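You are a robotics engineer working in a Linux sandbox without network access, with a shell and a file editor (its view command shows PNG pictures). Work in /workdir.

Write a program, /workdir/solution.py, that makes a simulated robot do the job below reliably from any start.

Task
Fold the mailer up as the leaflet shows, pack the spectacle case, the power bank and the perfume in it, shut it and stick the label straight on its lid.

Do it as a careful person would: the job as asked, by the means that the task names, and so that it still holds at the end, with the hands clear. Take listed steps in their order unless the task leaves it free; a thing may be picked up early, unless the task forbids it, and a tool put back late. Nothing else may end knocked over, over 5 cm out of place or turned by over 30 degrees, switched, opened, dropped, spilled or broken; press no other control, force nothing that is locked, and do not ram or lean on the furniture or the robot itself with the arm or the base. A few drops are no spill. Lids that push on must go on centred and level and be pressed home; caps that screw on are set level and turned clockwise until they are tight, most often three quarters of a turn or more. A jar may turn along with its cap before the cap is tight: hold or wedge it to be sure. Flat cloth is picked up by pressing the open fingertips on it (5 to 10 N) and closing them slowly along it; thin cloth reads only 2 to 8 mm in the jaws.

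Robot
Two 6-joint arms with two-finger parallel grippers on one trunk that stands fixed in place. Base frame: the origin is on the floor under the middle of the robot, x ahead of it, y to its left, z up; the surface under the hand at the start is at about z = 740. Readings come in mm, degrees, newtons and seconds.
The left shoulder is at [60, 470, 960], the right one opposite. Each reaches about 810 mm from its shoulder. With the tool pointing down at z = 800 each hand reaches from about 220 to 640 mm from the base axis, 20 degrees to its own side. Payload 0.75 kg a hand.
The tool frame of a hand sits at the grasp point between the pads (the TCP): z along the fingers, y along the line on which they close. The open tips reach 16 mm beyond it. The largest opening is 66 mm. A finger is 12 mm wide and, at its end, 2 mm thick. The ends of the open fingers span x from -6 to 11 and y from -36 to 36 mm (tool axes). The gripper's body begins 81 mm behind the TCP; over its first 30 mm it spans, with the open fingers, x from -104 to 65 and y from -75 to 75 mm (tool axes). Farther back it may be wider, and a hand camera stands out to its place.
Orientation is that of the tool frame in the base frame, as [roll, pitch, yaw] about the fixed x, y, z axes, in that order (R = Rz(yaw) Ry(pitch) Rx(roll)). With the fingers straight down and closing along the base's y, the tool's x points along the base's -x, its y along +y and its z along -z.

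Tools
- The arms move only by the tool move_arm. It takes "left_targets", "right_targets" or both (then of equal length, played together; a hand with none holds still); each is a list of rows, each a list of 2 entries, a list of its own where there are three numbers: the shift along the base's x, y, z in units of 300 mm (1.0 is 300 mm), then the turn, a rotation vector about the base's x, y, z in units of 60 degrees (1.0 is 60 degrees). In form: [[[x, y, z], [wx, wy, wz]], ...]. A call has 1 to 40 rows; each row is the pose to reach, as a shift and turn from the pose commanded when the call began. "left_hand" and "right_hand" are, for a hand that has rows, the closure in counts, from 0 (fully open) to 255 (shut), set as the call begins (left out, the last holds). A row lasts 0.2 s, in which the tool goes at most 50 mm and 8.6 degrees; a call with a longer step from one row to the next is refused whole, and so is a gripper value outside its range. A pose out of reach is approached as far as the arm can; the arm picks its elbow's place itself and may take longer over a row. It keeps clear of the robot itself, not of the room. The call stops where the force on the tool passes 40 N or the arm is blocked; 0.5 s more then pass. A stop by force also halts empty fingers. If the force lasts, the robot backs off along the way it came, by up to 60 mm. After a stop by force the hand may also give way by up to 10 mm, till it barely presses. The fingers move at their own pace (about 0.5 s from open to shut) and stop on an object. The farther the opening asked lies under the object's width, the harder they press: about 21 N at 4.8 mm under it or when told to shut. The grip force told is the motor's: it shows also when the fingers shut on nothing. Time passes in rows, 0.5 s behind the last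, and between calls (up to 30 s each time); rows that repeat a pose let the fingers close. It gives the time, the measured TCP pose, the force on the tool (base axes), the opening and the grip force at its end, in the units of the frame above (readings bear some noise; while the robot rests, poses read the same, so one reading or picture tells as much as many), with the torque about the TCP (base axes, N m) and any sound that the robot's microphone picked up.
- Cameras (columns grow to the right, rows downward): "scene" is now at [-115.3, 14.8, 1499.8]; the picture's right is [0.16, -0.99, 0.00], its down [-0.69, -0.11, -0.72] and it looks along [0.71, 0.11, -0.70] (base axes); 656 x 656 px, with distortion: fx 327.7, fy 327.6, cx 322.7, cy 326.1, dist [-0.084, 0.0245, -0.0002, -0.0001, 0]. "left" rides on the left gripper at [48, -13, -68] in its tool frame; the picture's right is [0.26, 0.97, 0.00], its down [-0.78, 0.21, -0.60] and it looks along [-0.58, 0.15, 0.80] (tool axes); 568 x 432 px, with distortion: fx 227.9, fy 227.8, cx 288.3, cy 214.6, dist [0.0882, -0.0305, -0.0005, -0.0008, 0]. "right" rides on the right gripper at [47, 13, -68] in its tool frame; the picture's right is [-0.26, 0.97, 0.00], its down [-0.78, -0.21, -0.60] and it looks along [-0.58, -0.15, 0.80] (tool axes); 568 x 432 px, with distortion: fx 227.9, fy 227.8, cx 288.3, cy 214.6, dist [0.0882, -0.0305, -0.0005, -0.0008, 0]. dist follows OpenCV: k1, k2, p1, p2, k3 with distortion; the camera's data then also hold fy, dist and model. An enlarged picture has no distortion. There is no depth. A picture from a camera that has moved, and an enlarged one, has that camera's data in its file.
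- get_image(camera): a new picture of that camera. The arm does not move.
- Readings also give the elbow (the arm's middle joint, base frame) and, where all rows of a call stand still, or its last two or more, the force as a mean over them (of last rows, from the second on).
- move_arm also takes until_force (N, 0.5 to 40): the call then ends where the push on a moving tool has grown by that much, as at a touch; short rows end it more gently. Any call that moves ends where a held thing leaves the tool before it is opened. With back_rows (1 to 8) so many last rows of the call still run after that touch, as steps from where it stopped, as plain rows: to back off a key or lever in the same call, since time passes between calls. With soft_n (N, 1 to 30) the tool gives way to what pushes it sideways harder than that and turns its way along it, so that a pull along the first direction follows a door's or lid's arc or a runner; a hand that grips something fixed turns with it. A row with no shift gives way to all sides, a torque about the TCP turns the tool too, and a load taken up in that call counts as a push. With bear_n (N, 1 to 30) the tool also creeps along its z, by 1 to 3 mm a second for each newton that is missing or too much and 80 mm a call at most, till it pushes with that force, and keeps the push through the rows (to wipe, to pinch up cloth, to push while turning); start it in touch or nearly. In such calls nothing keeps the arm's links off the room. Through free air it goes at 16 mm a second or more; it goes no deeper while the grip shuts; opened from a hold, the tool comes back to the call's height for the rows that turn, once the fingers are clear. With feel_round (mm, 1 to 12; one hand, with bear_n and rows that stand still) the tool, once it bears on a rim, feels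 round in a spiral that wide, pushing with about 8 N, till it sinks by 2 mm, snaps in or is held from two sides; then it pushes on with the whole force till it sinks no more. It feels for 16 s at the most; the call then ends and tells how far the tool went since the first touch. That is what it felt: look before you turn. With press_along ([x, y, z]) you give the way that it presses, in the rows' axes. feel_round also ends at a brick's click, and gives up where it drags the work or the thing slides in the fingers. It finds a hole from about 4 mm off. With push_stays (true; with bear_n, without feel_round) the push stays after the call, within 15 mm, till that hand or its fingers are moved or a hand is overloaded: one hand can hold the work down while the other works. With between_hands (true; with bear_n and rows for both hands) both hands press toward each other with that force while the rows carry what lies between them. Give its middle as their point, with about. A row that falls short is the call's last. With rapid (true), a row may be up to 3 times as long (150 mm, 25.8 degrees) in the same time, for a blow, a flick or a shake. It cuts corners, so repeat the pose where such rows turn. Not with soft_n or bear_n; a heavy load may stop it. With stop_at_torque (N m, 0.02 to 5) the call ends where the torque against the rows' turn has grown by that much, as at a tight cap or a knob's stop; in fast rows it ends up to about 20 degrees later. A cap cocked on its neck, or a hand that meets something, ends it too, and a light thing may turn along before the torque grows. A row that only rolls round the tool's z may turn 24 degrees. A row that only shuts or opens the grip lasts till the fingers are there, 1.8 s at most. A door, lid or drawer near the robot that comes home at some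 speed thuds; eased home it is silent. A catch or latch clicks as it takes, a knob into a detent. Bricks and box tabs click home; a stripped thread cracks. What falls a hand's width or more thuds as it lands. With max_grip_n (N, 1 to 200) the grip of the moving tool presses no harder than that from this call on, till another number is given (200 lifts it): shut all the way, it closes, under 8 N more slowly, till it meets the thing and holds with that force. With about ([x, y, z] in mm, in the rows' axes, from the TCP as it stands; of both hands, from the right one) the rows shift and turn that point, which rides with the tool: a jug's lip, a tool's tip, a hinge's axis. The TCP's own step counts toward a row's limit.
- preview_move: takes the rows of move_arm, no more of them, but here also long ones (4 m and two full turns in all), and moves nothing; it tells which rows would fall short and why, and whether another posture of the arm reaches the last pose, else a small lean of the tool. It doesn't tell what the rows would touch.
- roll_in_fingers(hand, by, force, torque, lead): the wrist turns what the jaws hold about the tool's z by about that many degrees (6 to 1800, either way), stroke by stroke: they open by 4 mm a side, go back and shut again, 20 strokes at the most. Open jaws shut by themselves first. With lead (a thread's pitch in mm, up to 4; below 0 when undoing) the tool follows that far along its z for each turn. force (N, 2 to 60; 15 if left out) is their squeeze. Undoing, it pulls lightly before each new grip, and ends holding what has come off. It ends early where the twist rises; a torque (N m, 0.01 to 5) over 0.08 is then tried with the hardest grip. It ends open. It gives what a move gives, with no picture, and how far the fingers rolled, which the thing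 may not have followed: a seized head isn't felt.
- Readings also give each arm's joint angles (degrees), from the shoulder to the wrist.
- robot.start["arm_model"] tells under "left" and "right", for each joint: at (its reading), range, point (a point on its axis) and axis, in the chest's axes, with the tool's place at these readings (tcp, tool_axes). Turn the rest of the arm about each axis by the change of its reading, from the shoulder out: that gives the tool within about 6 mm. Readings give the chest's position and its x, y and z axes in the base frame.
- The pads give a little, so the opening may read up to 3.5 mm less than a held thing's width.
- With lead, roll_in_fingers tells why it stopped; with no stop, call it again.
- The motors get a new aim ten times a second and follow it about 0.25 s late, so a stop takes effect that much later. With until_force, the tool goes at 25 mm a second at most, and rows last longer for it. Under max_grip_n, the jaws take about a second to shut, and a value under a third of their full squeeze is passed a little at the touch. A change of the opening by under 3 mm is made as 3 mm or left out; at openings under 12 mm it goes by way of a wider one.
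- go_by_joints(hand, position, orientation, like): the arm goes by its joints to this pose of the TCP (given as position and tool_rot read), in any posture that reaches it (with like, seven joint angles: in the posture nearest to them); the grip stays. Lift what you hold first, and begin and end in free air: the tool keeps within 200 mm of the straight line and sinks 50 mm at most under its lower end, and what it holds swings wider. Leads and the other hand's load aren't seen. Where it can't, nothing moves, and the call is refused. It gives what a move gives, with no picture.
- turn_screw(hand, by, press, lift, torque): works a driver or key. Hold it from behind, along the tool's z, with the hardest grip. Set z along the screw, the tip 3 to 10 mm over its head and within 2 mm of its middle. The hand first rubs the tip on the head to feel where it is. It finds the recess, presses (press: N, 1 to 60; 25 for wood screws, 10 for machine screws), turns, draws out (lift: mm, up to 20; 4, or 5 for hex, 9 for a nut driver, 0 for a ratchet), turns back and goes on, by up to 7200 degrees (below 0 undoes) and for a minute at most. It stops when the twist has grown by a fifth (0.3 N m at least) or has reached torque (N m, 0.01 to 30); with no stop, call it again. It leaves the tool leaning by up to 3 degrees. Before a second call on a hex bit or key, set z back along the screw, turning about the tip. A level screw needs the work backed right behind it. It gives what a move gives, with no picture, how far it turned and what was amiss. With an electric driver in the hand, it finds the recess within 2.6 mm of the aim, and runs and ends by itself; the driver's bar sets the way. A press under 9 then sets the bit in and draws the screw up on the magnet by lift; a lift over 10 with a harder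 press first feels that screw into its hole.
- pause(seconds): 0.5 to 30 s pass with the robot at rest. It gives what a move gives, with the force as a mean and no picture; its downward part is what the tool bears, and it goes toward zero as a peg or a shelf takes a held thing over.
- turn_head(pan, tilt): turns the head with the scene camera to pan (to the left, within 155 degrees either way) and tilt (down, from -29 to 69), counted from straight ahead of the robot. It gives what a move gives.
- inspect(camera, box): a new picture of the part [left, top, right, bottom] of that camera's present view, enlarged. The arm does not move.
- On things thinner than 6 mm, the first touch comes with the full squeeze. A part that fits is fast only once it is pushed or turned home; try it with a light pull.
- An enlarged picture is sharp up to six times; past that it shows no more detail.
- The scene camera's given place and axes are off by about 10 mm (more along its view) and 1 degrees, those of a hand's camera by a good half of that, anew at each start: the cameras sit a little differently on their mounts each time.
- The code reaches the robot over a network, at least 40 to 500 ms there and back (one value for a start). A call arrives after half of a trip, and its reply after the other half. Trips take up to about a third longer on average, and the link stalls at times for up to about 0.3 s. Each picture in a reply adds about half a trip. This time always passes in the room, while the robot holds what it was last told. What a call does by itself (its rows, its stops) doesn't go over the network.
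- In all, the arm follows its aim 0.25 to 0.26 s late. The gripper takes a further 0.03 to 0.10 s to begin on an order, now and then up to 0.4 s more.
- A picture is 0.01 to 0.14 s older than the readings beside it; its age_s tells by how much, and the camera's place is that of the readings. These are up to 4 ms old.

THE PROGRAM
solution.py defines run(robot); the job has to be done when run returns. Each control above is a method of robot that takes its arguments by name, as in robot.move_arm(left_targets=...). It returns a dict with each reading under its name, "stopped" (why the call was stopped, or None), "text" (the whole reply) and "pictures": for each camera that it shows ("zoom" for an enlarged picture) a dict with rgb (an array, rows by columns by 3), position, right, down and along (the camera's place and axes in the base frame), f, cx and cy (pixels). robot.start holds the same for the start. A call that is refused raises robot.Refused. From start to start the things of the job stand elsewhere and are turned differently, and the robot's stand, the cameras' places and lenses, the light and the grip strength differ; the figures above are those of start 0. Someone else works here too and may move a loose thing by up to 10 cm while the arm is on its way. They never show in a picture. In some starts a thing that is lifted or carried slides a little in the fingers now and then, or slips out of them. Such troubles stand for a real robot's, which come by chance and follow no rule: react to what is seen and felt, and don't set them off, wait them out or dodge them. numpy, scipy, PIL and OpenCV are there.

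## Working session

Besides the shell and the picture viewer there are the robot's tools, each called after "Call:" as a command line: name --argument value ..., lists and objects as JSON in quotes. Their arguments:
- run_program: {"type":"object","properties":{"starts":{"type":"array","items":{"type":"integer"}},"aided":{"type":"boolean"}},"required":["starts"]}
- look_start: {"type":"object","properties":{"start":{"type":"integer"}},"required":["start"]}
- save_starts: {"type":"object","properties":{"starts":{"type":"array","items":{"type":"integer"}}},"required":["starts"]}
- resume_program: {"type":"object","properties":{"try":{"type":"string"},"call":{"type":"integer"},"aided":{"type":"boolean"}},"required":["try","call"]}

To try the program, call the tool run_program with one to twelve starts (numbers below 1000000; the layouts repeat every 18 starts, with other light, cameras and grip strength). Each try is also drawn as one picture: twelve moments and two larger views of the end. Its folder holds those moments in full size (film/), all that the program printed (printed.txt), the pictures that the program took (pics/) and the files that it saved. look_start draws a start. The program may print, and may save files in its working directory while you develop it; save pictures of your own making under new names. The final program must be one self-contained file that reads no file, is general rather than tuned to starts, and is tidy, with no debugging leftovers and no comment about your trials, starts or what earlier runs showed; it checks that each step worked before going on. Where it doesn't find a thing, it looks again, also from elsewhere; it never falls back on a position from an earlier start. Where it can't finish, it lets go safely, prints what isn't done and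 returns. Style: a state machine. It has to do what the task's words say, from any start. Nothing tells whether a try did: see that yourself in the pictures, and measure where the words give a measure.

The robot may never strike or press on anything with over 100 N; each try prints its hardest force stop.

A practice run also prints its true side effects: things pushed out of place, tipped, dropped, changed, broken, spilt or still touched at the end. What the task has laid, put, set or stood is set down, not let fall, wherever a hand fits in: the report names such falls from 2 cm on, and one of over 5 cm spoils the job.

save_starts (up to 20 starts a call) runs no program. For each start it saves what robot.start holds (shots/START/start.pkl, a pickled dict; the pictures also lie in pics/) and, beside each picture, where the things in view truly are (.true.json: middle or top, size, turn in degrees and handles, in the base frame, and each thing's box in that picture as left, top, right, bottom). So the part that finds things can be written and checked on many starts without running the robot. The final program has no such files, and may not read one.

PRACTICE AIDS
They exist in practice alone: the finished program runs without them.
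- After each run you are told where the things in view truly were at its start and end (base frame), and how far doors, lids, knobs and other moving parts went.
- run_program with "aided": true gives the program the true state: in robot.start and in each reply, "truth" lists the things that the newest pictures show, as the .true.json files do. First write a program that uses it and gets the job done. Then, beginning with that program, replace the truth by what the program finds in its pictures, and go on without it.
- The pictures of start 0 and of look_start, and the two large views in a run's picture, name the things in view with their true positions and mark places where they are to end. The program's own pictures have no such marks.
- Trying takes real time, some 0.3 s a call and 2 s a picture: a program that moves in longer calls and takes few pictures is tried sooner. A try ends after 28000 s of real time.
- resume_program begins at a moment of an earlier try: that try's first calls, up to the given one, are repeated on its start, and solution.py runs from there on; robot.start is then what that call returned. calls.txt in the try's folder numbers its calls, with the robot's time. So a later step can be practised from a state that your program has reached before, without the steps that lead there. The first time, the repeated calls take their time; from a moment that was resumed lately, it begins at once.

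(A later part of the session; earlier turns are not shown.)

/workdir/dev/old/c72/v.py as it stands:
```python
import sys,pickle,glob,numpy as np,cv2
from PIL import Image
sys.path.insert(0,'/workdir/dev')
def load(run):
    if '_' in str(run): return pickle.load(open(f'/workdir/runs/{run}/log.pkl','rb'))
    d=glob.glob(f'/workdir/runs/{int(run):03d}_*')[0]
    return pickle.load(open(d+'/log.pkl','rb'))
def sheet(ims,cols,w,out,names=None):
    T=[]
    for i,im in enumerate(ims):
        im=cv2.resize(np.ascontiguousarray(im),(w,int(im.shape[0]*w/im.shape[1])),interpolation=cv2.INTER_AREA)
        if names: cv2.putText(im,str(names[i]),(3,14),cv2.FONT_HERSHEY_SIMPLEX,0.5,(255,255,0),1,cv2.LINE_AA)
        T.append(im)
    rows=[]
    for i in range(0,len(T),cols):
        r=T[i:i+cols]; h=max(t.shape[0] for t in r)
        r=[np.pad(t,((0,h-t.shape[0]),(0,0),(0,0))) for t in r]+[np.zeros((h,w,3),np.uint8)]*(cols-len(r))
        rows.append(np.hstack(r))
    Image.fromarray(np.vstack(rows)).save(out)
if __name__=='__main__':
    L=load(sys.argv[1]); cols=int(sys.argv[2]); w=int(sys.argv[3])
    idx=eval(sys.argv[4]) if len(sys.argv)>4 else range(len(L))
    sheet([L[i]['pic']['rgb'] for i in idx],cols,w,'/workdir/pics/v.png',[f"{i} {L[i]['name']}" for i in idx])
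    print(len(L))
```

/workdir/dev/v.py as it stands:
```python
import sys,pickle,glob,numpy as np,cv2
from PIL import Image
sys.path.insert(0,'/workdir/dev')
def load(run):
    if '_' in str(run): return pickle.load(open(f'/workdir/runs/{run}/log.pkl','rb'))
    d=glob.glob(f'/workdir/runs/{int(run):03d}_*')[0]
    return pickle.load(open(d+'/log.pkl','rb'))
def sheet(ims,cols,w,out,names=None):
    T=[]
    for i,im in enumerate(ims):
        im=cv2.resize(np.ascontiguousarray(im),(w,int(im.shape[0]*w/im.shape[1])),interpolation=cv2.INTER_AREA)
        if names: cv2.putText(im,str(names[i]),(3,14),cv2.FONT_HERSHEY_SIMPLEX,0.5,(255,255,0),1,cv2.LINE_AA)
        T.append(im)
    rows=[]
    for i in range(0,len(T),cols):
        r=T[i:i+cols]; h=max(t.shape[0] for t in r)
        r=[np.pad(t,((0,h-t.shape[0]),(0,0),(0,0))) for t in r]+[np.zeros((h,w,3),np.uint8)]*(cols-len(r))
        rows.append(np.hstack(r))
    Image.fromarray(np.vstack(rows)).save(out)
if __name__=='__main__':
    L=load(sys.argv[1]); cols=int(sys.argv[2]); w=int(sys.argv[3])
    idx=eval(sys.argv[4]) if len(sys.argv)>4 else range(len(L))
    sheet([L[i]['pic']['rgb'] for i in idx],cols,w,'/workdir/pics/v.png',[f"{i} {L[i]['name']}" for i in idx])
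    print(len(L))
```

```bash
cd /workdir/dev && cat ../runs/080_start10/out.txt | sed 's/[a-z]*=[-0-9]*? //g' | cut -c1-200; python3 v.py 080_start10 3 600
```

```text
## 12 roll the left wall 474.5 bw=32 fw=90 liw=11 lwt=43 rbe=90 rfe=86
   drawn r [30.8 95.9 26.8] F [ 1.6 -2.9  6.9] g 1.9
   d68 0 r [30.8 95.9 26.8] F [ 1.6 -2.9  6.9] g 1.9 bw=60 lbe=84 lfe=87 liw=11 low=51 lwt=43 rbe=91 rfe=86 [381.  -8. -15.] t 0
   drawn r [29.9 95.6 23.6] F [ 1.5  2.  30.6] g 1.9
   d88 3 r [29.9 95.6 23.6] F [ 1.5  2.  30.6] g 1.9 bw=64 lbe=84 lfe=88 liw=11 lwt=43 rbe=91 rfe=86 [380.  -8. -15.] t 0
   drawn r [21.5 98.3 14.2] F [ 3.5 -2.7 19.5] g 1.9
   dy4 6 r [21.5 98.3 14.2] F [ 3.5 -2.7 19.5] g 1.9 lbe=83 lfe=88 liw=11 llw=10 lid=6 rbe=87 rfe=85 [380.  -8. -17.] t 0
   drawn r [31.3 93.4 22. ] F [ 1.6  2.4 30.6] g 1.9
   dy-4 9 r [31.3 93.4 22. ] F [ 1.6  2.4 30.6] g 1.9 bw=63 lbe=83 lfe=88 liw=11 lwt=43 rbe=91 rfe=85 [383.  -5. -16.] t 0
   drawn r [ 21.1 101.7  14. ] F [ 2.6 -3.6 20. ] g 1.9
   dy8 12 r [ 21.1 101.7  14. ] F [ 2.6 -3.6 20. ] g 1.9 bw=80 lbe=83 lfe=88 liw=11 llw=10 lid=7 rbe=87 rfe=84 [378. -10. -17.] t 0
END roll the left wall bw=80 lbe=83 lfe=88 liw=11 llw=10 lid=7 rbe=87 rfe=84
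real 50 robot 496.6 calls 337
15
```

View /workdir/pics/v.png

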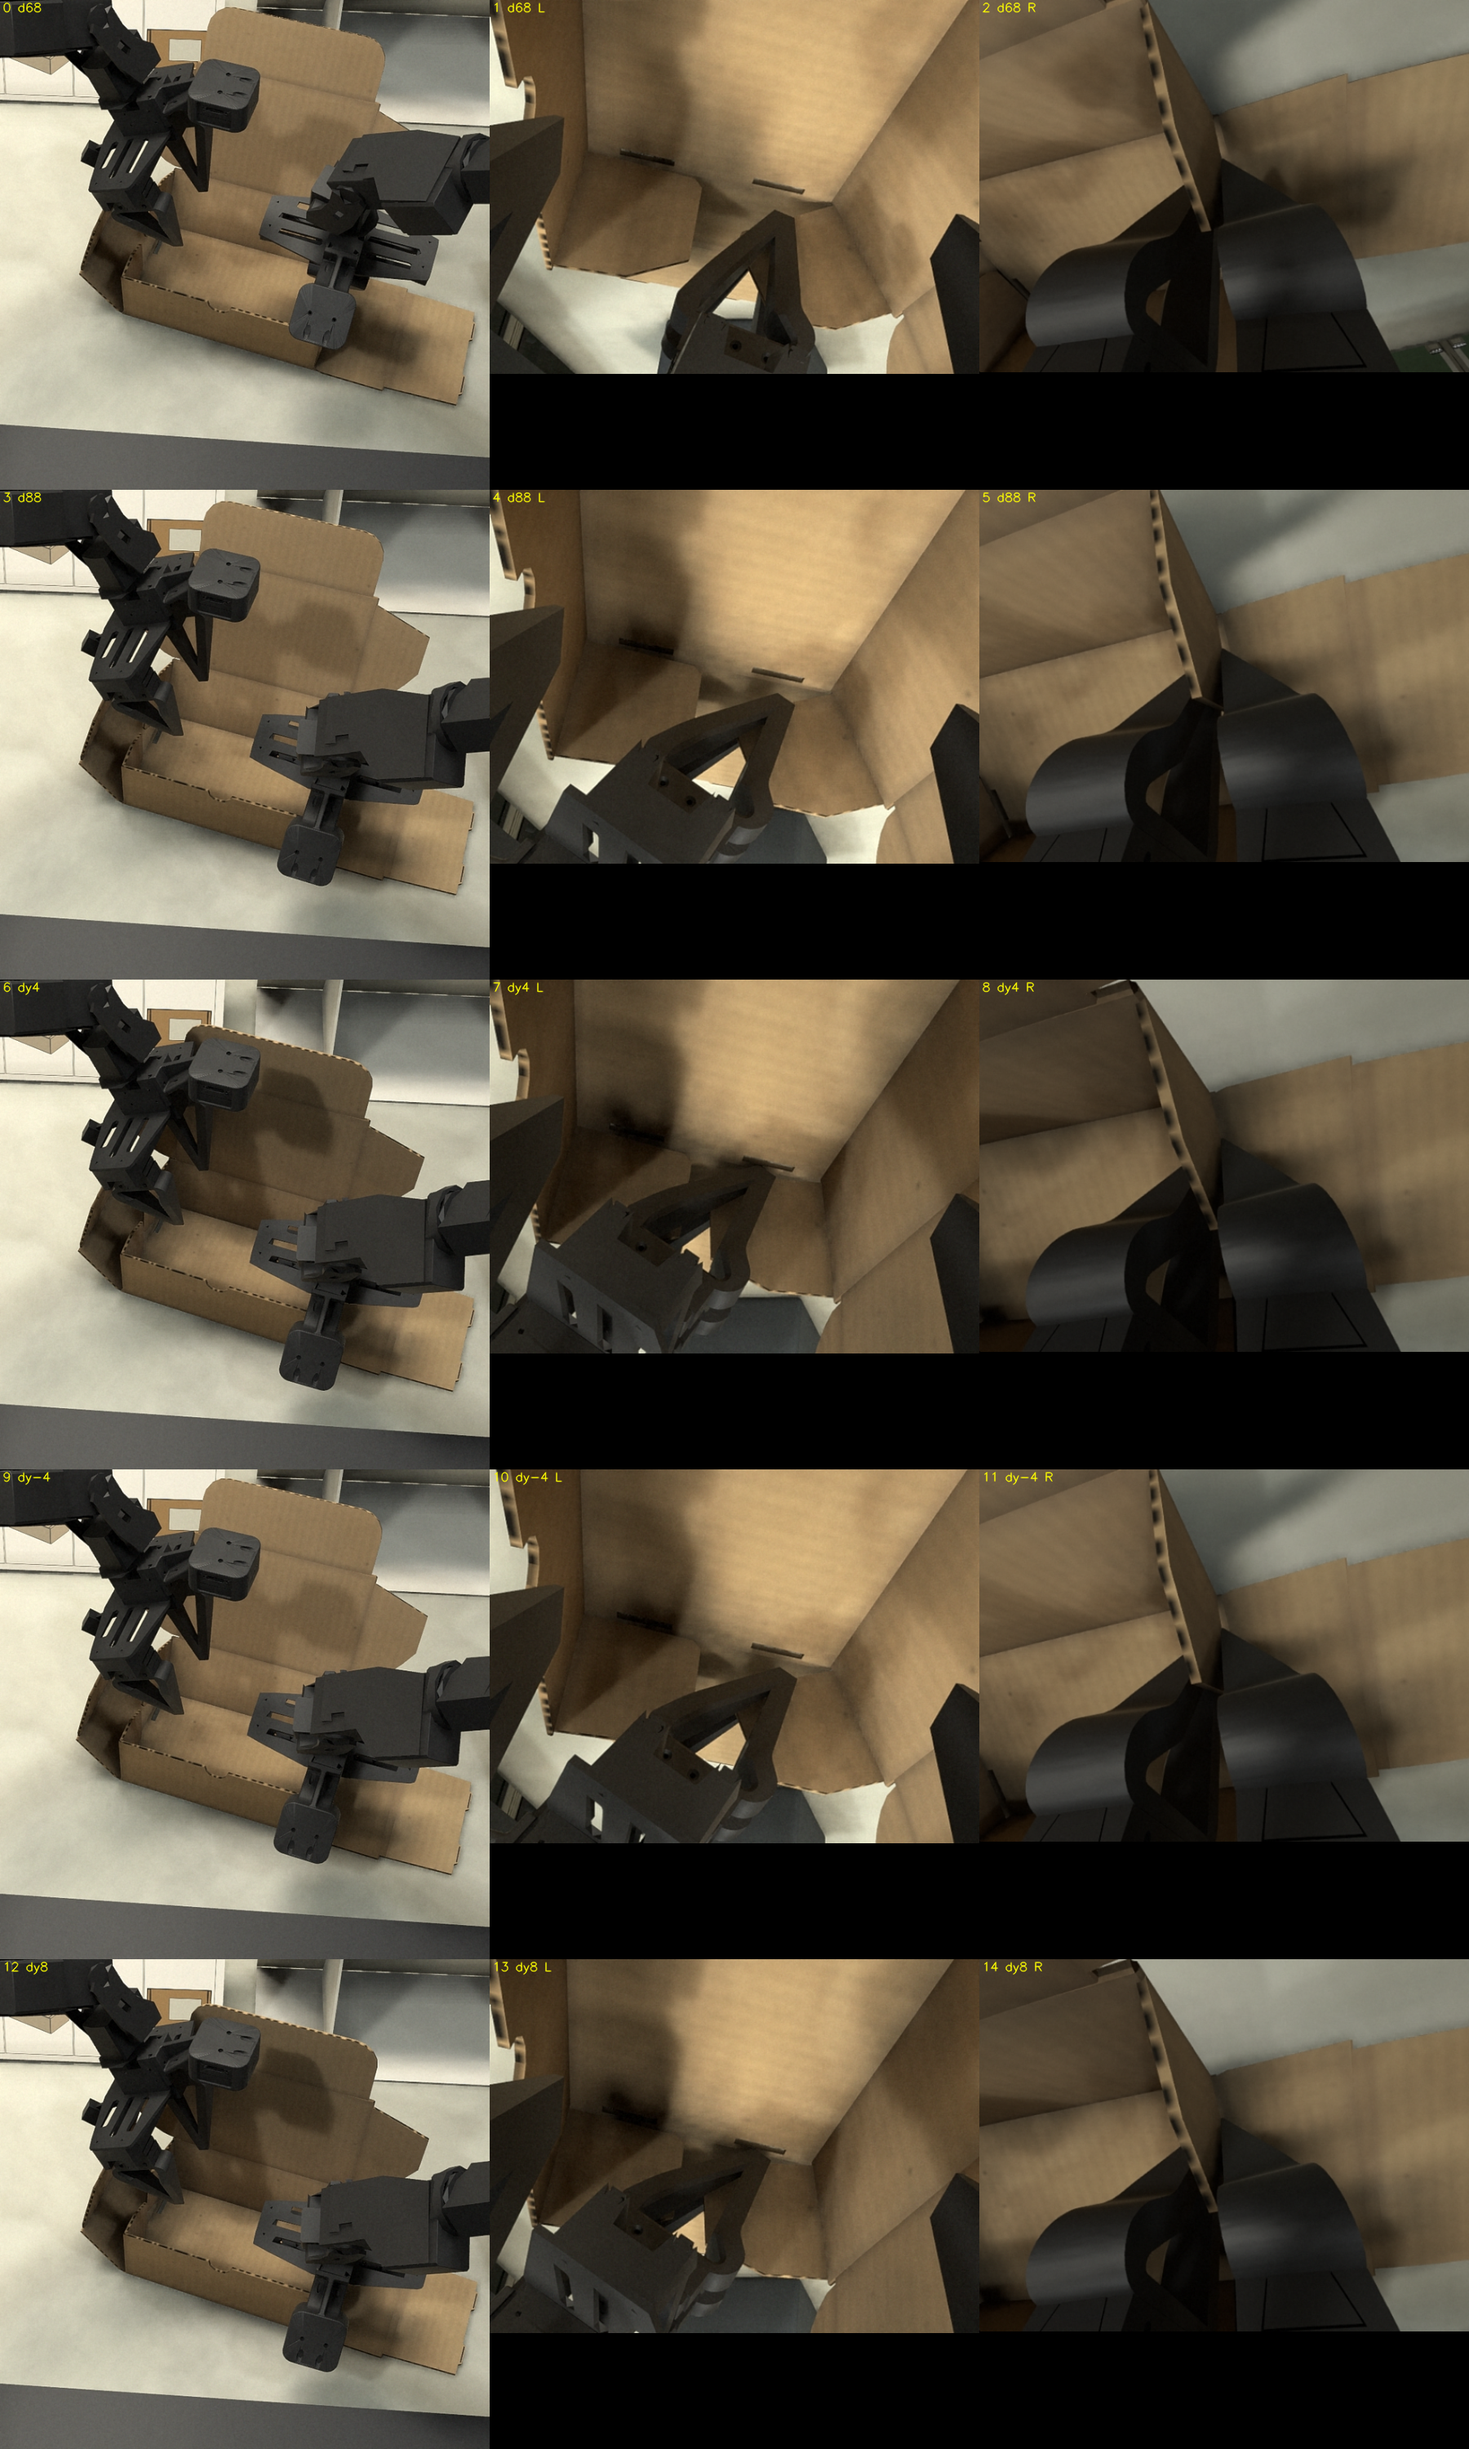

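```bash
cd /workdir/dev && cat shut.py label.py; for s in 4 9 12 13; do echo "== $s"; grep -E "aside|packed" ../runs/079_start$s/out.txt | tr '\n' ' '; echo; awk '/shut the lid/{f=1} f' ../runs/079_start$s/out.txt | grep -v "## checkpoint" | sed 's/[a-z]*=[-0-9]*? //g' | grep -E "TROUBLE|label|see|lab " | tail -7 | cut -c1-170; done
```

```text
# ---------------------------------------------------------------- shutting

def lid(y=0.0):
    return Crease((60, y, RIM), UP, 173, up=(-1, 0, 0))


def tuck(lid_angle, y=0.0):
    return Crease(lid(y).point(lid_angle, 116.5), lid().turn(lid_angle) @ UP, 164, up=lid().turn(lid_angle) @ lid().up)


def wing(lid_angle):
    return Crease(lid(86.5).point(lid_angle, 56), (0, 1, 0), 105, up=lid().turn(lid_angle) @ lid().up)


class Shutter(Packer):
    """Folds the lid's flaps and shuts it."""

    def fold_wing(self, hand, holder, rest):
        """Leads a wing round with the front finger and squeezes it against the lid."""
        give, heading = curve({0: rest, 15: rest + 7, 60: rest + 7, 120: rest}), curve({20: 18, 110: 0})

        def stop(t):
            return wing(give(t)).point(t, 38, 2), Rz(heading(t)) @ axes(vec(0, -1, -0.42), vec(1, 0, 0))

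        upright = Ry(-21) @ axes(-UP, vec(0, -1, 0))
        holder.travel(((-50, 190, 135), upright), ((-35, 60, 135), upright), grip=SHUT)
        holder.hold(-12, 20, upright, z=CARD + 52, force=8)
        self.mark('held', holder)
        start, R = wing(rest).point(-42, 50), stop(0)[1]
        hand.travel((start + vec(10, 70, 30), R), (start, R), offset=INNER, grip=OPEN)
        hand.settle(INNER)
        self.mark('behind', hand, INNER)
        for angles in (arc(-25, 20, 14), arc(30, 50, 14), arc(60, 90, 14), arc(100, 135, 14)):
            hand.go(*map(stop, angles), offset=INNER, step=12, push=[wing(rest).force(t, 36) * (t > -10) for t in angles])
            self.mark('led', hand, INNER)
        pinch, R = wing(rest).point(180, 33, 1.4), stop(180)[1]
        hand.go((pinch, R), grip=SHUT, rest=3, step=8)
        self.mark('squeezed', hand)
        hand.go((pinch, R), grip=OPEN, rest=1)
        hand.go((pinch + vec(0, 110, 15), R), step=20)
        holder.let_go(130)
        holder.go(((-50, 190, 135), upright))

    def hold_rim(self, hand):
        if self.holding[hand.name] != "rim":
            hand.hold(-5, 95, leaning(-90, 35, 180), z=RIM + 2, force=9)
            self.holding[hand.name] = "rim"

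    def crease_tuck(self, hand, rest):
        """Pinches the tuck from the side and turns it forward."""
        def pinch(t, out=0.0):
            crease = tuck(rest + t / 40, 66)
            R = crease.turn(1.05 * t) @ axes(vec(0, -1, 0), crease.up)
            return crease.point(t, 27) - R[:, 2] * out, R

        hand.travel(pinch(0, 90), pinch(0), grip=50)
        hand.settle()
        self.rig.grip(hand.name, SHUT)
        hand.go(*map(pinch, arc(0, 92)), step=14, rest=1)
        self.mark('rolled', hand)
        hand.go(*map(pinch, arc(92, 48, 15)), step=14)
        hand.go(pinch(48), grip=16, rest=1)
        hand.go(pinch(48, 70))

    def steer_tuck(self, hand, rest, bent):
        """With one finger on the tuck and one on the lid, swings the lid down and leads the tuck in behind the front wall."""
        def astride(lid_angle, angle):
            on_tuck = tuck(lid_angle, -24).point(angle, 37, CARD / 2)
            across = on_tuck - lid(-24).point(lid_angle, 90, CARD / 2)
            pitch, gap = max(-10, np.degrees(np.arctan2(-across[2], -across[0]))), np.linalg.norm(across)
            R = Ry(-pitch) @ Rx(-np.interp(lid_angle + angle, (50, 135), (30, 8))) @ axes(-UP, vec(1, 0, 0))
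            return (on_tuck + R[:, 1] * gap / 2, R), gap

        def force(lid_angle, angle):
            crease, on_tuck = tuck(lid_angle), min(3.3 * (angle - bent), 215) / 37
            left = min(20 + 3.5 * (lid_angle - rest), 165) - on_tuck * (37 + 116.5 * np.cos(np.radians(angle)))
            return crease.turn(angle) @ crease.up * on_tuck + crease.up * max(0.0, left) / 90

        (point, R), gap = astride(rest, bent)
        hand.travel((point + vec(0, 170, 50), R), (point + UP * 40, R), (point + UP * 10, R), grip=gap)
        hand.settle()
        self.mark('above', hand)
        more = np.zeros(3)
        for leg in ([(0, bent), (20, bent + 7)], [(32, bent + 11), (42, bent + 15)], [(46, 80)], [(46, 92)], [(46, 104)],
                    [(47, 113)], [(53, 113)], [(59, 112)], [(64, 110)], [(68, 107)], [(71, 104)], [(73, 101)]):
            leg = [(max(rest, lid_angle), angle) for lid_angle, angle in leg]
            hand.go(*[astride(*at)[0] for at in leg], grip=astride(*leg[-1])[1], step=6, rest=1, braced=0.7,
                    push=[force(*at) + more for at in leg])
            more = np.clip(more + 0.3 * hand.miss(), -6, 6)
            say('   miss', hand.miss(), more)
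            self.mark(f'steer{tuple(map(round, leg[-1]))}', hand)
        R, finger = Ry(-8) @ Rx(-12) @ axes(-UP, vec(1, 0, 0)), vec(0, hand.arm.opening / 2, 16)
        hand.go((lid(-24).point(75, 90, CARD / 2), R), offset=finger, push=-4 * UP, step=6, braced=0.7)
        self.mark('turned', hand)
        for angle, down in ((78, 3), (85, 4), (90, 6), (91, 12)):
            hand.go((lid(-24).point(angle, 96, CARD / 2), R), offset=FINGER, grip=OPEN, step=6, push=-down * UP, rest=1)
            self.mark('down', hand, FINGER)
        hand.let_go(130)

    def check_shut(self):
        """Looks along the lid from the side: from above, a lid that has sprung open has the outline of a shut one."""
        self.left.travel(((0, 240, 135), leaning(-90, 50)), grip=OPEN)
        view, shut = self.rig.look("left"), {**self.angles, "lid": 90.0, "tuck": 90.0}
        card = Evidence(view).votes > 0
        above = cv2.dilate(Shape(self.box, shut).cover(view), np.ones((9, 9))) == 0
        shares = {angle: card[above & (Shape(self.box, {**shut, "lid": angle}).cover(view) > 0)].mean() for angle in (55, 65, 75)}
        say('   lid shares', shares)
        self.clear(self.left)
        self.angles = shut if max(shares.values()) < 0.6 else {**shut, "lid": 50.0, "tuck": 44.0}
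        require(self.angles is shut, "the lid has sprung open")
        self.see()


# ---------------------------------------------------------------- the label

FEEDER_TOP = TABLE + 75.3
LID_TOP = RIM + CARD / 2
STRIP = 100 / 3                 # the label bends across its length, at about each third
LABEL_EDGES = edges_of([[(-33, 0), (-33, 50), (33, 50), (33, 0)]], 0, 3)
LABEL_SPOT = vec(0, -15, LID_TOP)
RAILING = -680                  # how far to the right a hand may go


def paper_steps(view, point):
    """A search for the steps from white paper near a point, with its print wiped out, to anything less blue."""
    size = int(3 * view.focal[0] / np.linalg.norm(point - view.pose[0])) * 2 + 1
    blue, free = np.sqrt(cv2.morphologyEx(view.smooth[..., 2], cv2.MORPH_CLOSE, np.ones((size, size), np.uint8)) / 255), open_view(view)

    def seek(_, u, n, reach):
        found, height = steps_across(blue, u, n, reach, free)
        return found, height > 0.025

    return seek


def find_label(view):
    """How well a label on its dark feeder agrees with the picture at best (up to 1), and its rough place there."""
    step, half = 3.0, 54
    grid = level_grid((20, -760), (880, 60), FEEDER_TOP, step)
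    light = np.clip(view.sample(balanced(view).mean(-1), grid), 0.45, 0.75)
    pale = np.where(view.sample(open_view(view).astype(np.float32), grid) > 0.5, (light - 0.6) / 0.15, 0).astype(np.float32)
    best = 0.0, None
    for angle in range(-180, 180, 4):
        x, y, _ = np.moveaxis(level_grid((-half * step,) * 2, (half * step + 1,) * 2, 0, step) @ Rz(angle), -1, 0)
        label, top = (np.abs(x) < 33) & (np.abs(y) < 50), (np.abs(x - 57) < 51) & (np.abs(y) < 59)
        round_it = (np.abs(x - 90) < 50) & (np.abs(y) < 85) & ~top
        parts = ((label, 0.35), (top & (x > 34), -0.3), (top & ~label & (x < 34), -0.15), (round_it, 0.2))
        score = cv2.matchTemplate(pale, sum(part * weight / part.sum() for part, weight in parts).astype(np.float32), cv2.TM_CCORR)
        row, column = np.unravel_index(np.argmax(score), score.shape)
        if score[row, column] > best[0]:
            best = score[row, column], Place(*grid[row + half, column + half, :2], angle, FEEDER_TOP)
    return best


class LabelGrip:
    """A pinch of one end of the label. The fingers lie in that end's plane, slanted from the label's short way."""

    def __init__(self, end, slant, side):
        self.end, self.hinge = end, Crease((-22, end * STRIP / 2, 0), (0, end, 0), 0)
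        self.tip = self.hinge.point(0, 21.5)
        self.R = axes(Rz(-end * slant)[:, 0], UP * side)

    def pose(self, place, bend, by=(0, 0, 0)):
        """The hand's pose for a label that lies at a place with the pinched end bent up, shifted in the label's axes."""
        return pose_at(place.at(self.hinge.carry(bend, self.tip) + by), place.R @ self.hinge.turn(bend) @ self.R)

    def hanging(self, pose, values):
        """The label's edges in a hand at this pose, by its slip (x, y, turn), its twist and the droop of its free thirds."""
        edges = LABEL_EDGES
        for y, droop in ((-STRIP / 2, 3 + values[5]), (STRIP / 2, 10 + values[4])):
            hinge = Crease((0, self.end * y, 0), (0, -self.end, 0), 0)
            edges = np.where(self.end * LABEL_EDGES[:1, :, 1:2] < y, hinge.carry(-droop, edges), edges)
        local = Place(*values[:3], 0).at((edges - self.tip) @ Ry(values[3]).T)
        return pose[0] + (TIP + local @ self.R) @ pose[1].T

    def slipped(self, values):
        """Takes note of how the label has slipped between the fingers."""
        back = Rz(-values[2])
        self.tip, self.R = self.tip - back @ vec(values[0], values[1], 0), back @ self.R


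class Labeller(Shutter):
    """Peels the label off its feeder with the right hand and sticks it on the lid."""

    def __init__(self, robot):
        super().__init__(robot)
        self.pinch = None

    def seek_label(self):
        for view in self.views("right", vec(400, -350, FEEDER_TOP), 270):
            score, place = find_label(view)
            say('   label', view.hand, round(score, 2), place and place.origin, place and place.angle)
            if score > 0.65:
                return fit_place(view, place, LABEL_EDGES, (8, 5, 3), paper_steps(view, place.origin))[0]
        raise Trouble("the label is not in sight")

    def label_goal(self, grip):
        return Place(*self.box.at(LABEL_SPOT)[:2], self.box.angle + 90 * (1 + grip.end), TABLE + LID_TOP)

    def plan_peel(self, place):
        """The best pinch of the label, and the angle to which it bends the label's end."""
        arm, best = self.arms["right"], (-np.inf, None)
        for end, slant, side, bend in product((-1, 1), (90, 70, 110, 50), (1, -1), (15, 22, 30, 40, 50)):
            grip = LabelGrip(end, slant, side)
            p, R = grip.pose(place, bend)
            low = p - R[:, 2] * 15 - UP * 10 * np.sin(np.radians(bend)), R
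            poses = [low, (p, R), (p + UP * 100, R)] + [grip.pose(self.label_goal(grip), 30, by) for by in (0 * UP, vec(0, end * 60, 100))]
            room = min(arm.room(*pose) for pose in poses)
            score = min(room, 22) - 0.4 * bend - 0.1 * abs(slant - 90) - 20 * (end > 0) + (R[:, 0] @ place.R[:, 0] > 0)
            if room > 5 and min(map(off_platform, poses)) > 5 and (low[0] + HAND_CORNERS @ R.T)[:, 1].min() > RAILING:
                best = max(best, (score, (grip, bend)), key=lambda pair: pair[0])
        if best[1] is None:
            raise Trouble("no pinch reaches the label")
        return best[1]

    def peel_label(self):
        """Closes in on the label by the hand's camera, pinches one end and peels it off toward the other."""
        rig, place = self.rig, self.seek_label()
        grip, bend = self.plan_peel(place)
        say('   plan', grip.end, bend, grip.R[:, 2], grip.R[:, 1], self.arms['right'].readings_for(*grip.pose(place, bend)))
        p, R = grip.pose(place, bend)
        above = p - R[:, 2] * 25 + UP * 55 + R[:, 0] * (20 if R[:, 0] @ place.R[:, 0] > 0 else -25)
        rig.go("right", *rig.over("right", (above, R), FEEDER_TOP + 110), (above, R), grip=OPEN)
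        before = place
        view = rig.look("right")
        place, share = fit_place(view, place, LABEL_EDGES, (16, 10, 5, 3), paper_steps(view, place.origin), vec(20, 20, 8, 5))
        say('   fit', round(share, 2), place.origin - before.origin, place.angle - before.angle)
        if share < 0.4:
            raise Trouble("the label is not where it was")
        normal, gap = grip.hinge.turn(bend) @ UP, 16 + 0.45 * bend

        def under(angle, opening, below=0.0, back=0.0):
            """The pose in which the lower finger carries the label's edge at this angle."""
            edge = grip.hinge.point(angle, STRIP) - grip.hinge.point(bend, STRIP)
            return grip.pose(place, bend, edge + normal * (opening / 2 - below) - grip.hinge.turn(bend) @ grip.R[:, 2] * back)

        start = under(0, gap, 6, 28)
        rig.go("right", (start[0] + UP * 45, start[1]), start, grip=gap)
        rig.settle("right")
        rig.go("right", under(0, gap, 6), step=8)
        rig.settle("right")
        self.mark('round', self.right)
        rig.go("right", *[under(angle, gap) for angle in arc(0, bend, 10)], step=5)
        self.mark('bent', self.right)
        rig.go("right", under(bend, 12), grip=12)
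        rig.go("right", under(bend, -3), grip=SHUT, rest=3)
        self.mark('pinched', self.right)
        for inward, up in ((1, 6), (4, 14), (7, 22), (10, 32)):
            rig.go("right", grip.pose(place, bend, (0, -grip.end * inward, up)), step=4)
            self.mark('peel', self.right)
            if np.linalg.norm(self.right.arm.force) > 17:
                raise Trouble("the label does not come off")
        self.pinch, self.taken["right"] = grip, grip.pose(place, bend)
        rig.shift("right", UP * 80, step=20)
        self.mark('peeled', self.right)

    def aim_label(self):
        """Holds the label over its place and measures how it sits in the fingers."""
        rig, grip, goal = self.rig, self.pinch, self.label_goal(self.pinch)
        for _ in range(3):
            pose = grip.pose(goal, 30, (0, -grip.end * 15, 68))
            rig.go("right", *rig.over("right", pose, self.right.arm.aim[0][2]), pose, step=25, rest=3)
            view, held = rig.look("scene", goal.at(0, 0, 40), 130), self.right.arm.pose()
            values, _, agree = fit_outline(view, lambda v: view.project(grip.hanging(held, v)), vec(1, 1, 1.5, 2, 2, 1),
                                           (24, 14, 8, 4, 3), paper_steps(view, held[0]))
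            say('   hang', values, round(agree.mean(), 2))
            if agree.mean() < 0.4:
                raise Trouble("the label is not in the hand")
            grip.slipped(values)
            if abs(values[2]) < 1.5:
                return 10 + values[4], 3 + values[5]
        raise Trouble("the label does not hold still in the fingers")

    def lay_label(self, droops):
        """Sets the label's far end on the lid and lays the rest down; the left hand holds it while the right lets go."""
        rig, grip, goal = self.rig, self.pinch, self.label_goal(self.pinch)
        slopes = np.radians(30 + np.cumsum(droops))

        def laid(share, up=0.0):
            return grip.pose(goal, 30, (0, -grip.end * STRIP * (1 - np.cos(share * slopes)).sum(), STRIP * np.sin(share * slopes).sum() + up))

        rig.go("right", laid(1, 8), step=10)
        rig.settle("right")
        self.mark('hover', self.right)
        for share in (1, 0.7, 0.4, 0.2, 0.04):
            rig.go("right", laid(share), step=5)
            self.mark(f'lay{share}', self.right)
        R = leaning(-90, 25, 180)
        for y in (18, -10):
            self.left.hold(0, y, R, z=LID_TOP + 1, force=8)
            self.mark('held', self.left)
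            if y > 0:
                self.left.let_go(LID_TOP + 30)
        p, S = grip.pose(goal, 30, grip.hinge.turn(30) @ UP * 4)
        rig.go("right", (p, S), grip=14, rest=2)
        del self.taken["right"]
        self.mark('open', self.right)
        for out in (6, 14, 40):
            rig.go("right", (p + goal.way(0, grip.end * out, 0), S), step=5)
            self.mark('out', self.right)
        rig.go("right", (p + goal.way(0, grip.end * 60, 100), S))
        self.left.let_go(LID_TOP + 30)
        self.park("right")
        self.mark('laid', self.left)

    def press_label(self):
        """Dabs the label on, from the end that sticks already to the other."""
        R = leaning(-90, 25, 180)
        for y, x in product((40, 20, 0, -20, -40), (0, -24, 24)):
            point = LABEL_SPOT + vec(x, y, 0)
            self.left.go((point + UP * 12, R), (point + UP * 4, R), (point, R), (point, R), (point, R), (point + UP * 8, R),
                         push=np.outer((0, 0, -2, -9, -9, 0), UP), step=12)
        self.left.let_go(LID_TOP + 90)
        self.mark('pressed', self.left)

    def check_label(self):
        """Checks by sight that the label lies straight at its place on the shut lid."""
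        self.covers["label"] = LABEL_SPOT + CORNERS * [90, 125, 0]
        view, goal = self.see().view, self.label_goal(self.pinch)
        place, share = fit_place(view, goal, LABEL_EDGES, (24, 12, 7), paper_steps(view, goal.origin))
        say('   label at', self.box.local(place.origin), place.angle - goal.angle, round(share, 2))
        require(share > 0.5 and place.near(goal, 20, 5), "the label does not lie straight on the lid")
== 4
   packed 0.7    aside 2.5    packed 0.5    aside 2.1    packed 0.6    aside 6.4 
   out tip [364.9 -69.1 821.7] F [ 4.3  2.6 -2.8] g 14.0 lab [384.  10. 807.] -88.0 4
   laid tip [391.6  15.4 820.8] F [-0.7 -1.  -2.7] g 0.0 lab [384.  10. 804.] -88.0 2
## 25 press the label on 1090.3 bw=91 fw=89 liw=98 llw=93 lwt=82 lid=91 riw=97 rlw=92 rwt=83 tf=88
   pressed tip [417.2 -28.4 879.7] F [ 0.  -1.2 -2.1] g 0.0 lab [386.   6. 804.] -88.0 2
   see 125 [393.6  22.   -0.3] [ 0.6 -1.  -0.3] 0.000  tilt 0
   label at [ -7.  -17.7  65.8] 1.6 1.0
END press the label on lfe=90 liw=98 llw=93 low=90 lwt=82 tf=88?
== 9
   packed 0.6    aside 2.6    packed 0.5    aside 2.2    packed 0.6    aside 2.5 
   out tip [352.5 -68.4 821.3] F [ 2.7  2.8 -3.4] g 14.0 lab [374.   0. 806.] -88.0 2
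   laid tip [381.8   6.8 820.5] F [ 1.1 -1.4 -2.6] g 0.0 lab [374.   0. 805.] -88.0 2
## 25 press the label on 1002.6 bw=91 fw=89 llw=91 lwt=83 lid=91 riw=100 rlw=93 row=90 rwt=80 tf=88
   pressed tip [405.1 -36.3 875. ] F [ 0.  -1.  -2.2] g 0.0 lab [374.   1. 804.] -88.0 2
   see 125 [381.8  18.4  -1.6] [ 6.8 -0.6 -0.1] 0.000  tilt 0
   label at [ -3.  -18.1  65.8] 3.5 1.0
END press the label on lbe=90 liw=96 llw=91 low=90 lwt=83 rwt=80 tf=88?
== 12
   packed 0.6    aside -1.8    packed 0.5    aside -2.6    packed 0.6    aside -2.9 
   out tip [359.  -70.5 816.8] F [ 2.8  2.  -3.8] g 14.0 lab [381.  -2. 805.] -90.0 2
   laid tip [384.3  10.3 821.1] F [ 0.8 -0.7 -2.4] g 0.0 lab [381.  -2. 804.] -90.0 2
## 25 press the label on 1076.8 bw=91 fw=89 liw=100 llw=92 lwt=79 lid=91 riw=99 rlw=92 rwt=80 tf=88
   pressed tip [408.5 -33.4 877.4] F [-0.5  0.  -3.6] g 0.0 lab [381.  -4. 804.] -90.0 2
   see 129 [386.1  18.7  -1.8] [3.1 4.7 0.5] 0.000  tilt 0
   label at [ -2.2 -18.5  65.8] 2.5 1.0
END press the label on lbe=90 lfe=90 liw=100 llw=92 low=90 lwt=79 rwt=80 tf=88?
== 13
   packed 0.6    aside -1.2    packed 0.5    aside -0.8    packed 0.5    aside 2.8 
   out tip [352.2 -68.8 816.8] F [ 2.5  2.  -3.5] g 13.9 lab [379.  -2. 804.] -89.0 2
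   laid tip [376.6   5.7 821.4] F [ 0.7 -0.5 -2.6] g 0.0 lab [379.  -2. 804.] -89.0 2
## 26 press the label on 1038.7 bw=91 fw=89 llw=92 lwt=80 lid=91 riw=99 rlw=92 row=90 rwt=80 tf=88
   pressed tip [399.6 -39.1 878.4] F [ 0.3 -1.  -1.9] g 0.0 lab [379.  -2. 804.] -89.0 2
   see 125 [375.8  16.5  -0.5] [-0.2 -0.5  0.6] 0.000  tilt 0
   label at [  2.2 -18.5  65.8] 1.6 1.0
END press the label on lbe=90 lfe=90 liw=99 llw=92 low=90 lwt=80 tf=88?
```

```bash
cd /workdir/dev && grep -H -E "label at|hang|plan " ../runs/07[6-9]_start*/out.txt | sed 's/..\/runs\///; s/\/out.txt://' | cut -c1-110
```

```text
076_start2   plan -1 15 [0. 1. 0.] [-0. -0. -1.] [-17.4  39.1 122.   69.4  83.3 107.7]
076_start2   hang [-0.5 -0.1 -0.8  6.2  0.2  0.3] 0.8
076_start2   label at [ -3.  -19.   65.8] 2.9 0.7
076_start9   plan -1 15 [0. 1. 0.] [-0. -0. -1.] [-16.2  33.7 145.8 106.9  74.2  92.4]
076_start9   hang [ 10.8   1.4   0.9  23.6 -22.7 -11.4] 0.6
076_start9   label at [ 12.9 -18.6  65.8] -2.6 0.4
077_start6   plan -1 15 [0.6 0.8 0. ] [0. 0. 1.] [ -7.7  53.8  85.6  84.1  79.1 -60.1]
077_start6   hang [ 1.1  1.1 -0.   6.7 -0.2 -0.2] 0.8
077_start6   label at [ -2.9 -15.6  65.8] 1.9 0.5
077_start6   label at [ -2.9 -15.5  65.8] 1.8 0.5
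078_start1   plan -1 15 [0. 1. 0.] [-0. -0. -1.] [ -6.4  35.6 135.3 107.2  71.2  99.5]
078_start1   hang [ 5.4  2.3 -2.6  6.6  0.6 -0.3] 0.8
078_start1   hang [ 1.   0.4  0.2  7.   0.9 -0.4] 0.8
078_start1   label at [ -4.7 -18.4  65.8] 3.1 1.0
078_start14   plan -1 15 [0. 1. 0.] [0. 0. 1.] [-34.1  35.8 133.2  43.7  83.7 -84.3]
078_start14   hang [13.1 -4.3 -0.2 10.1 -2.2  0.2] 0.8
078_start14   label at [ -0.8 -16.4  65.8] 0.8 1.0
078_start15   plan -1 15 [0. 1. 0.] [-0. -0. -1.] [-19.6  40.2 118.1  68.6  82.8 114.9]
078_start15   hang [-0.5  0.2 -1.4  5.9  0.1  0.3] 0.8
078_start15   label at [ -3.2 -19.   65.8] 2.8 1.0
079_start12   plan -1 15 [0. 1. 0.] [-0. -0. -1.] [-20.1  35.3 138.6  73.9  79.1  98.5]
079_start12   hang [ 0.5  1.8 -1.5  5.8  0.1  0.2] 0.8
079_start12   hang [ 0.1 -0.  -0.1  6.1  0.6  0. ] 0.8
079_start12   label at [ -2.2 -18.5  65.8] 2.5 1.0
079_start13   plan -1 22 [0. 1. 0.] [-0. -0. -1.] [-17.5  49.9  84.   59.2  92.8 129.6]
079_start13   hang [ 0.6 -4.3 -1.   7.1 -0.1  0.3] 0.7
079_start13   label at [  2.2 -18.5  65.8] 1.6 1.0
079_start4   plan -1 15 [-0.3  0.9  0. ] [0. 0. 1.] [ -9.6  36.8 133.8  99.7  75.2 -69.4]
079_start4   hang [ 1.9  6.6 -2.2  6.6  0.2 -0.7] 0.8
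079_start4   hang [ 0.4  0.2 -0.   6.3  0.  -0.6] 0.8
079_start4   label at [ -7.  -17.7  65.8] 1.6 1.0
079_start9   plan -1 15 [0. 1. 0.] [-0. -0. -1.] [-16.2  33.6 145.8 107.1  74.   92.1]
079_start9   hang [ 3.2 -0.7 -1.7  6.5 -0.9  0.4] 0.8
079_start9   hang [ 0.5  0.1 -0.1  6.8 -0.6  0.1] 0.8
079_start9   label at [ -3.  -18.1  65.8] 3.5 1.0
```

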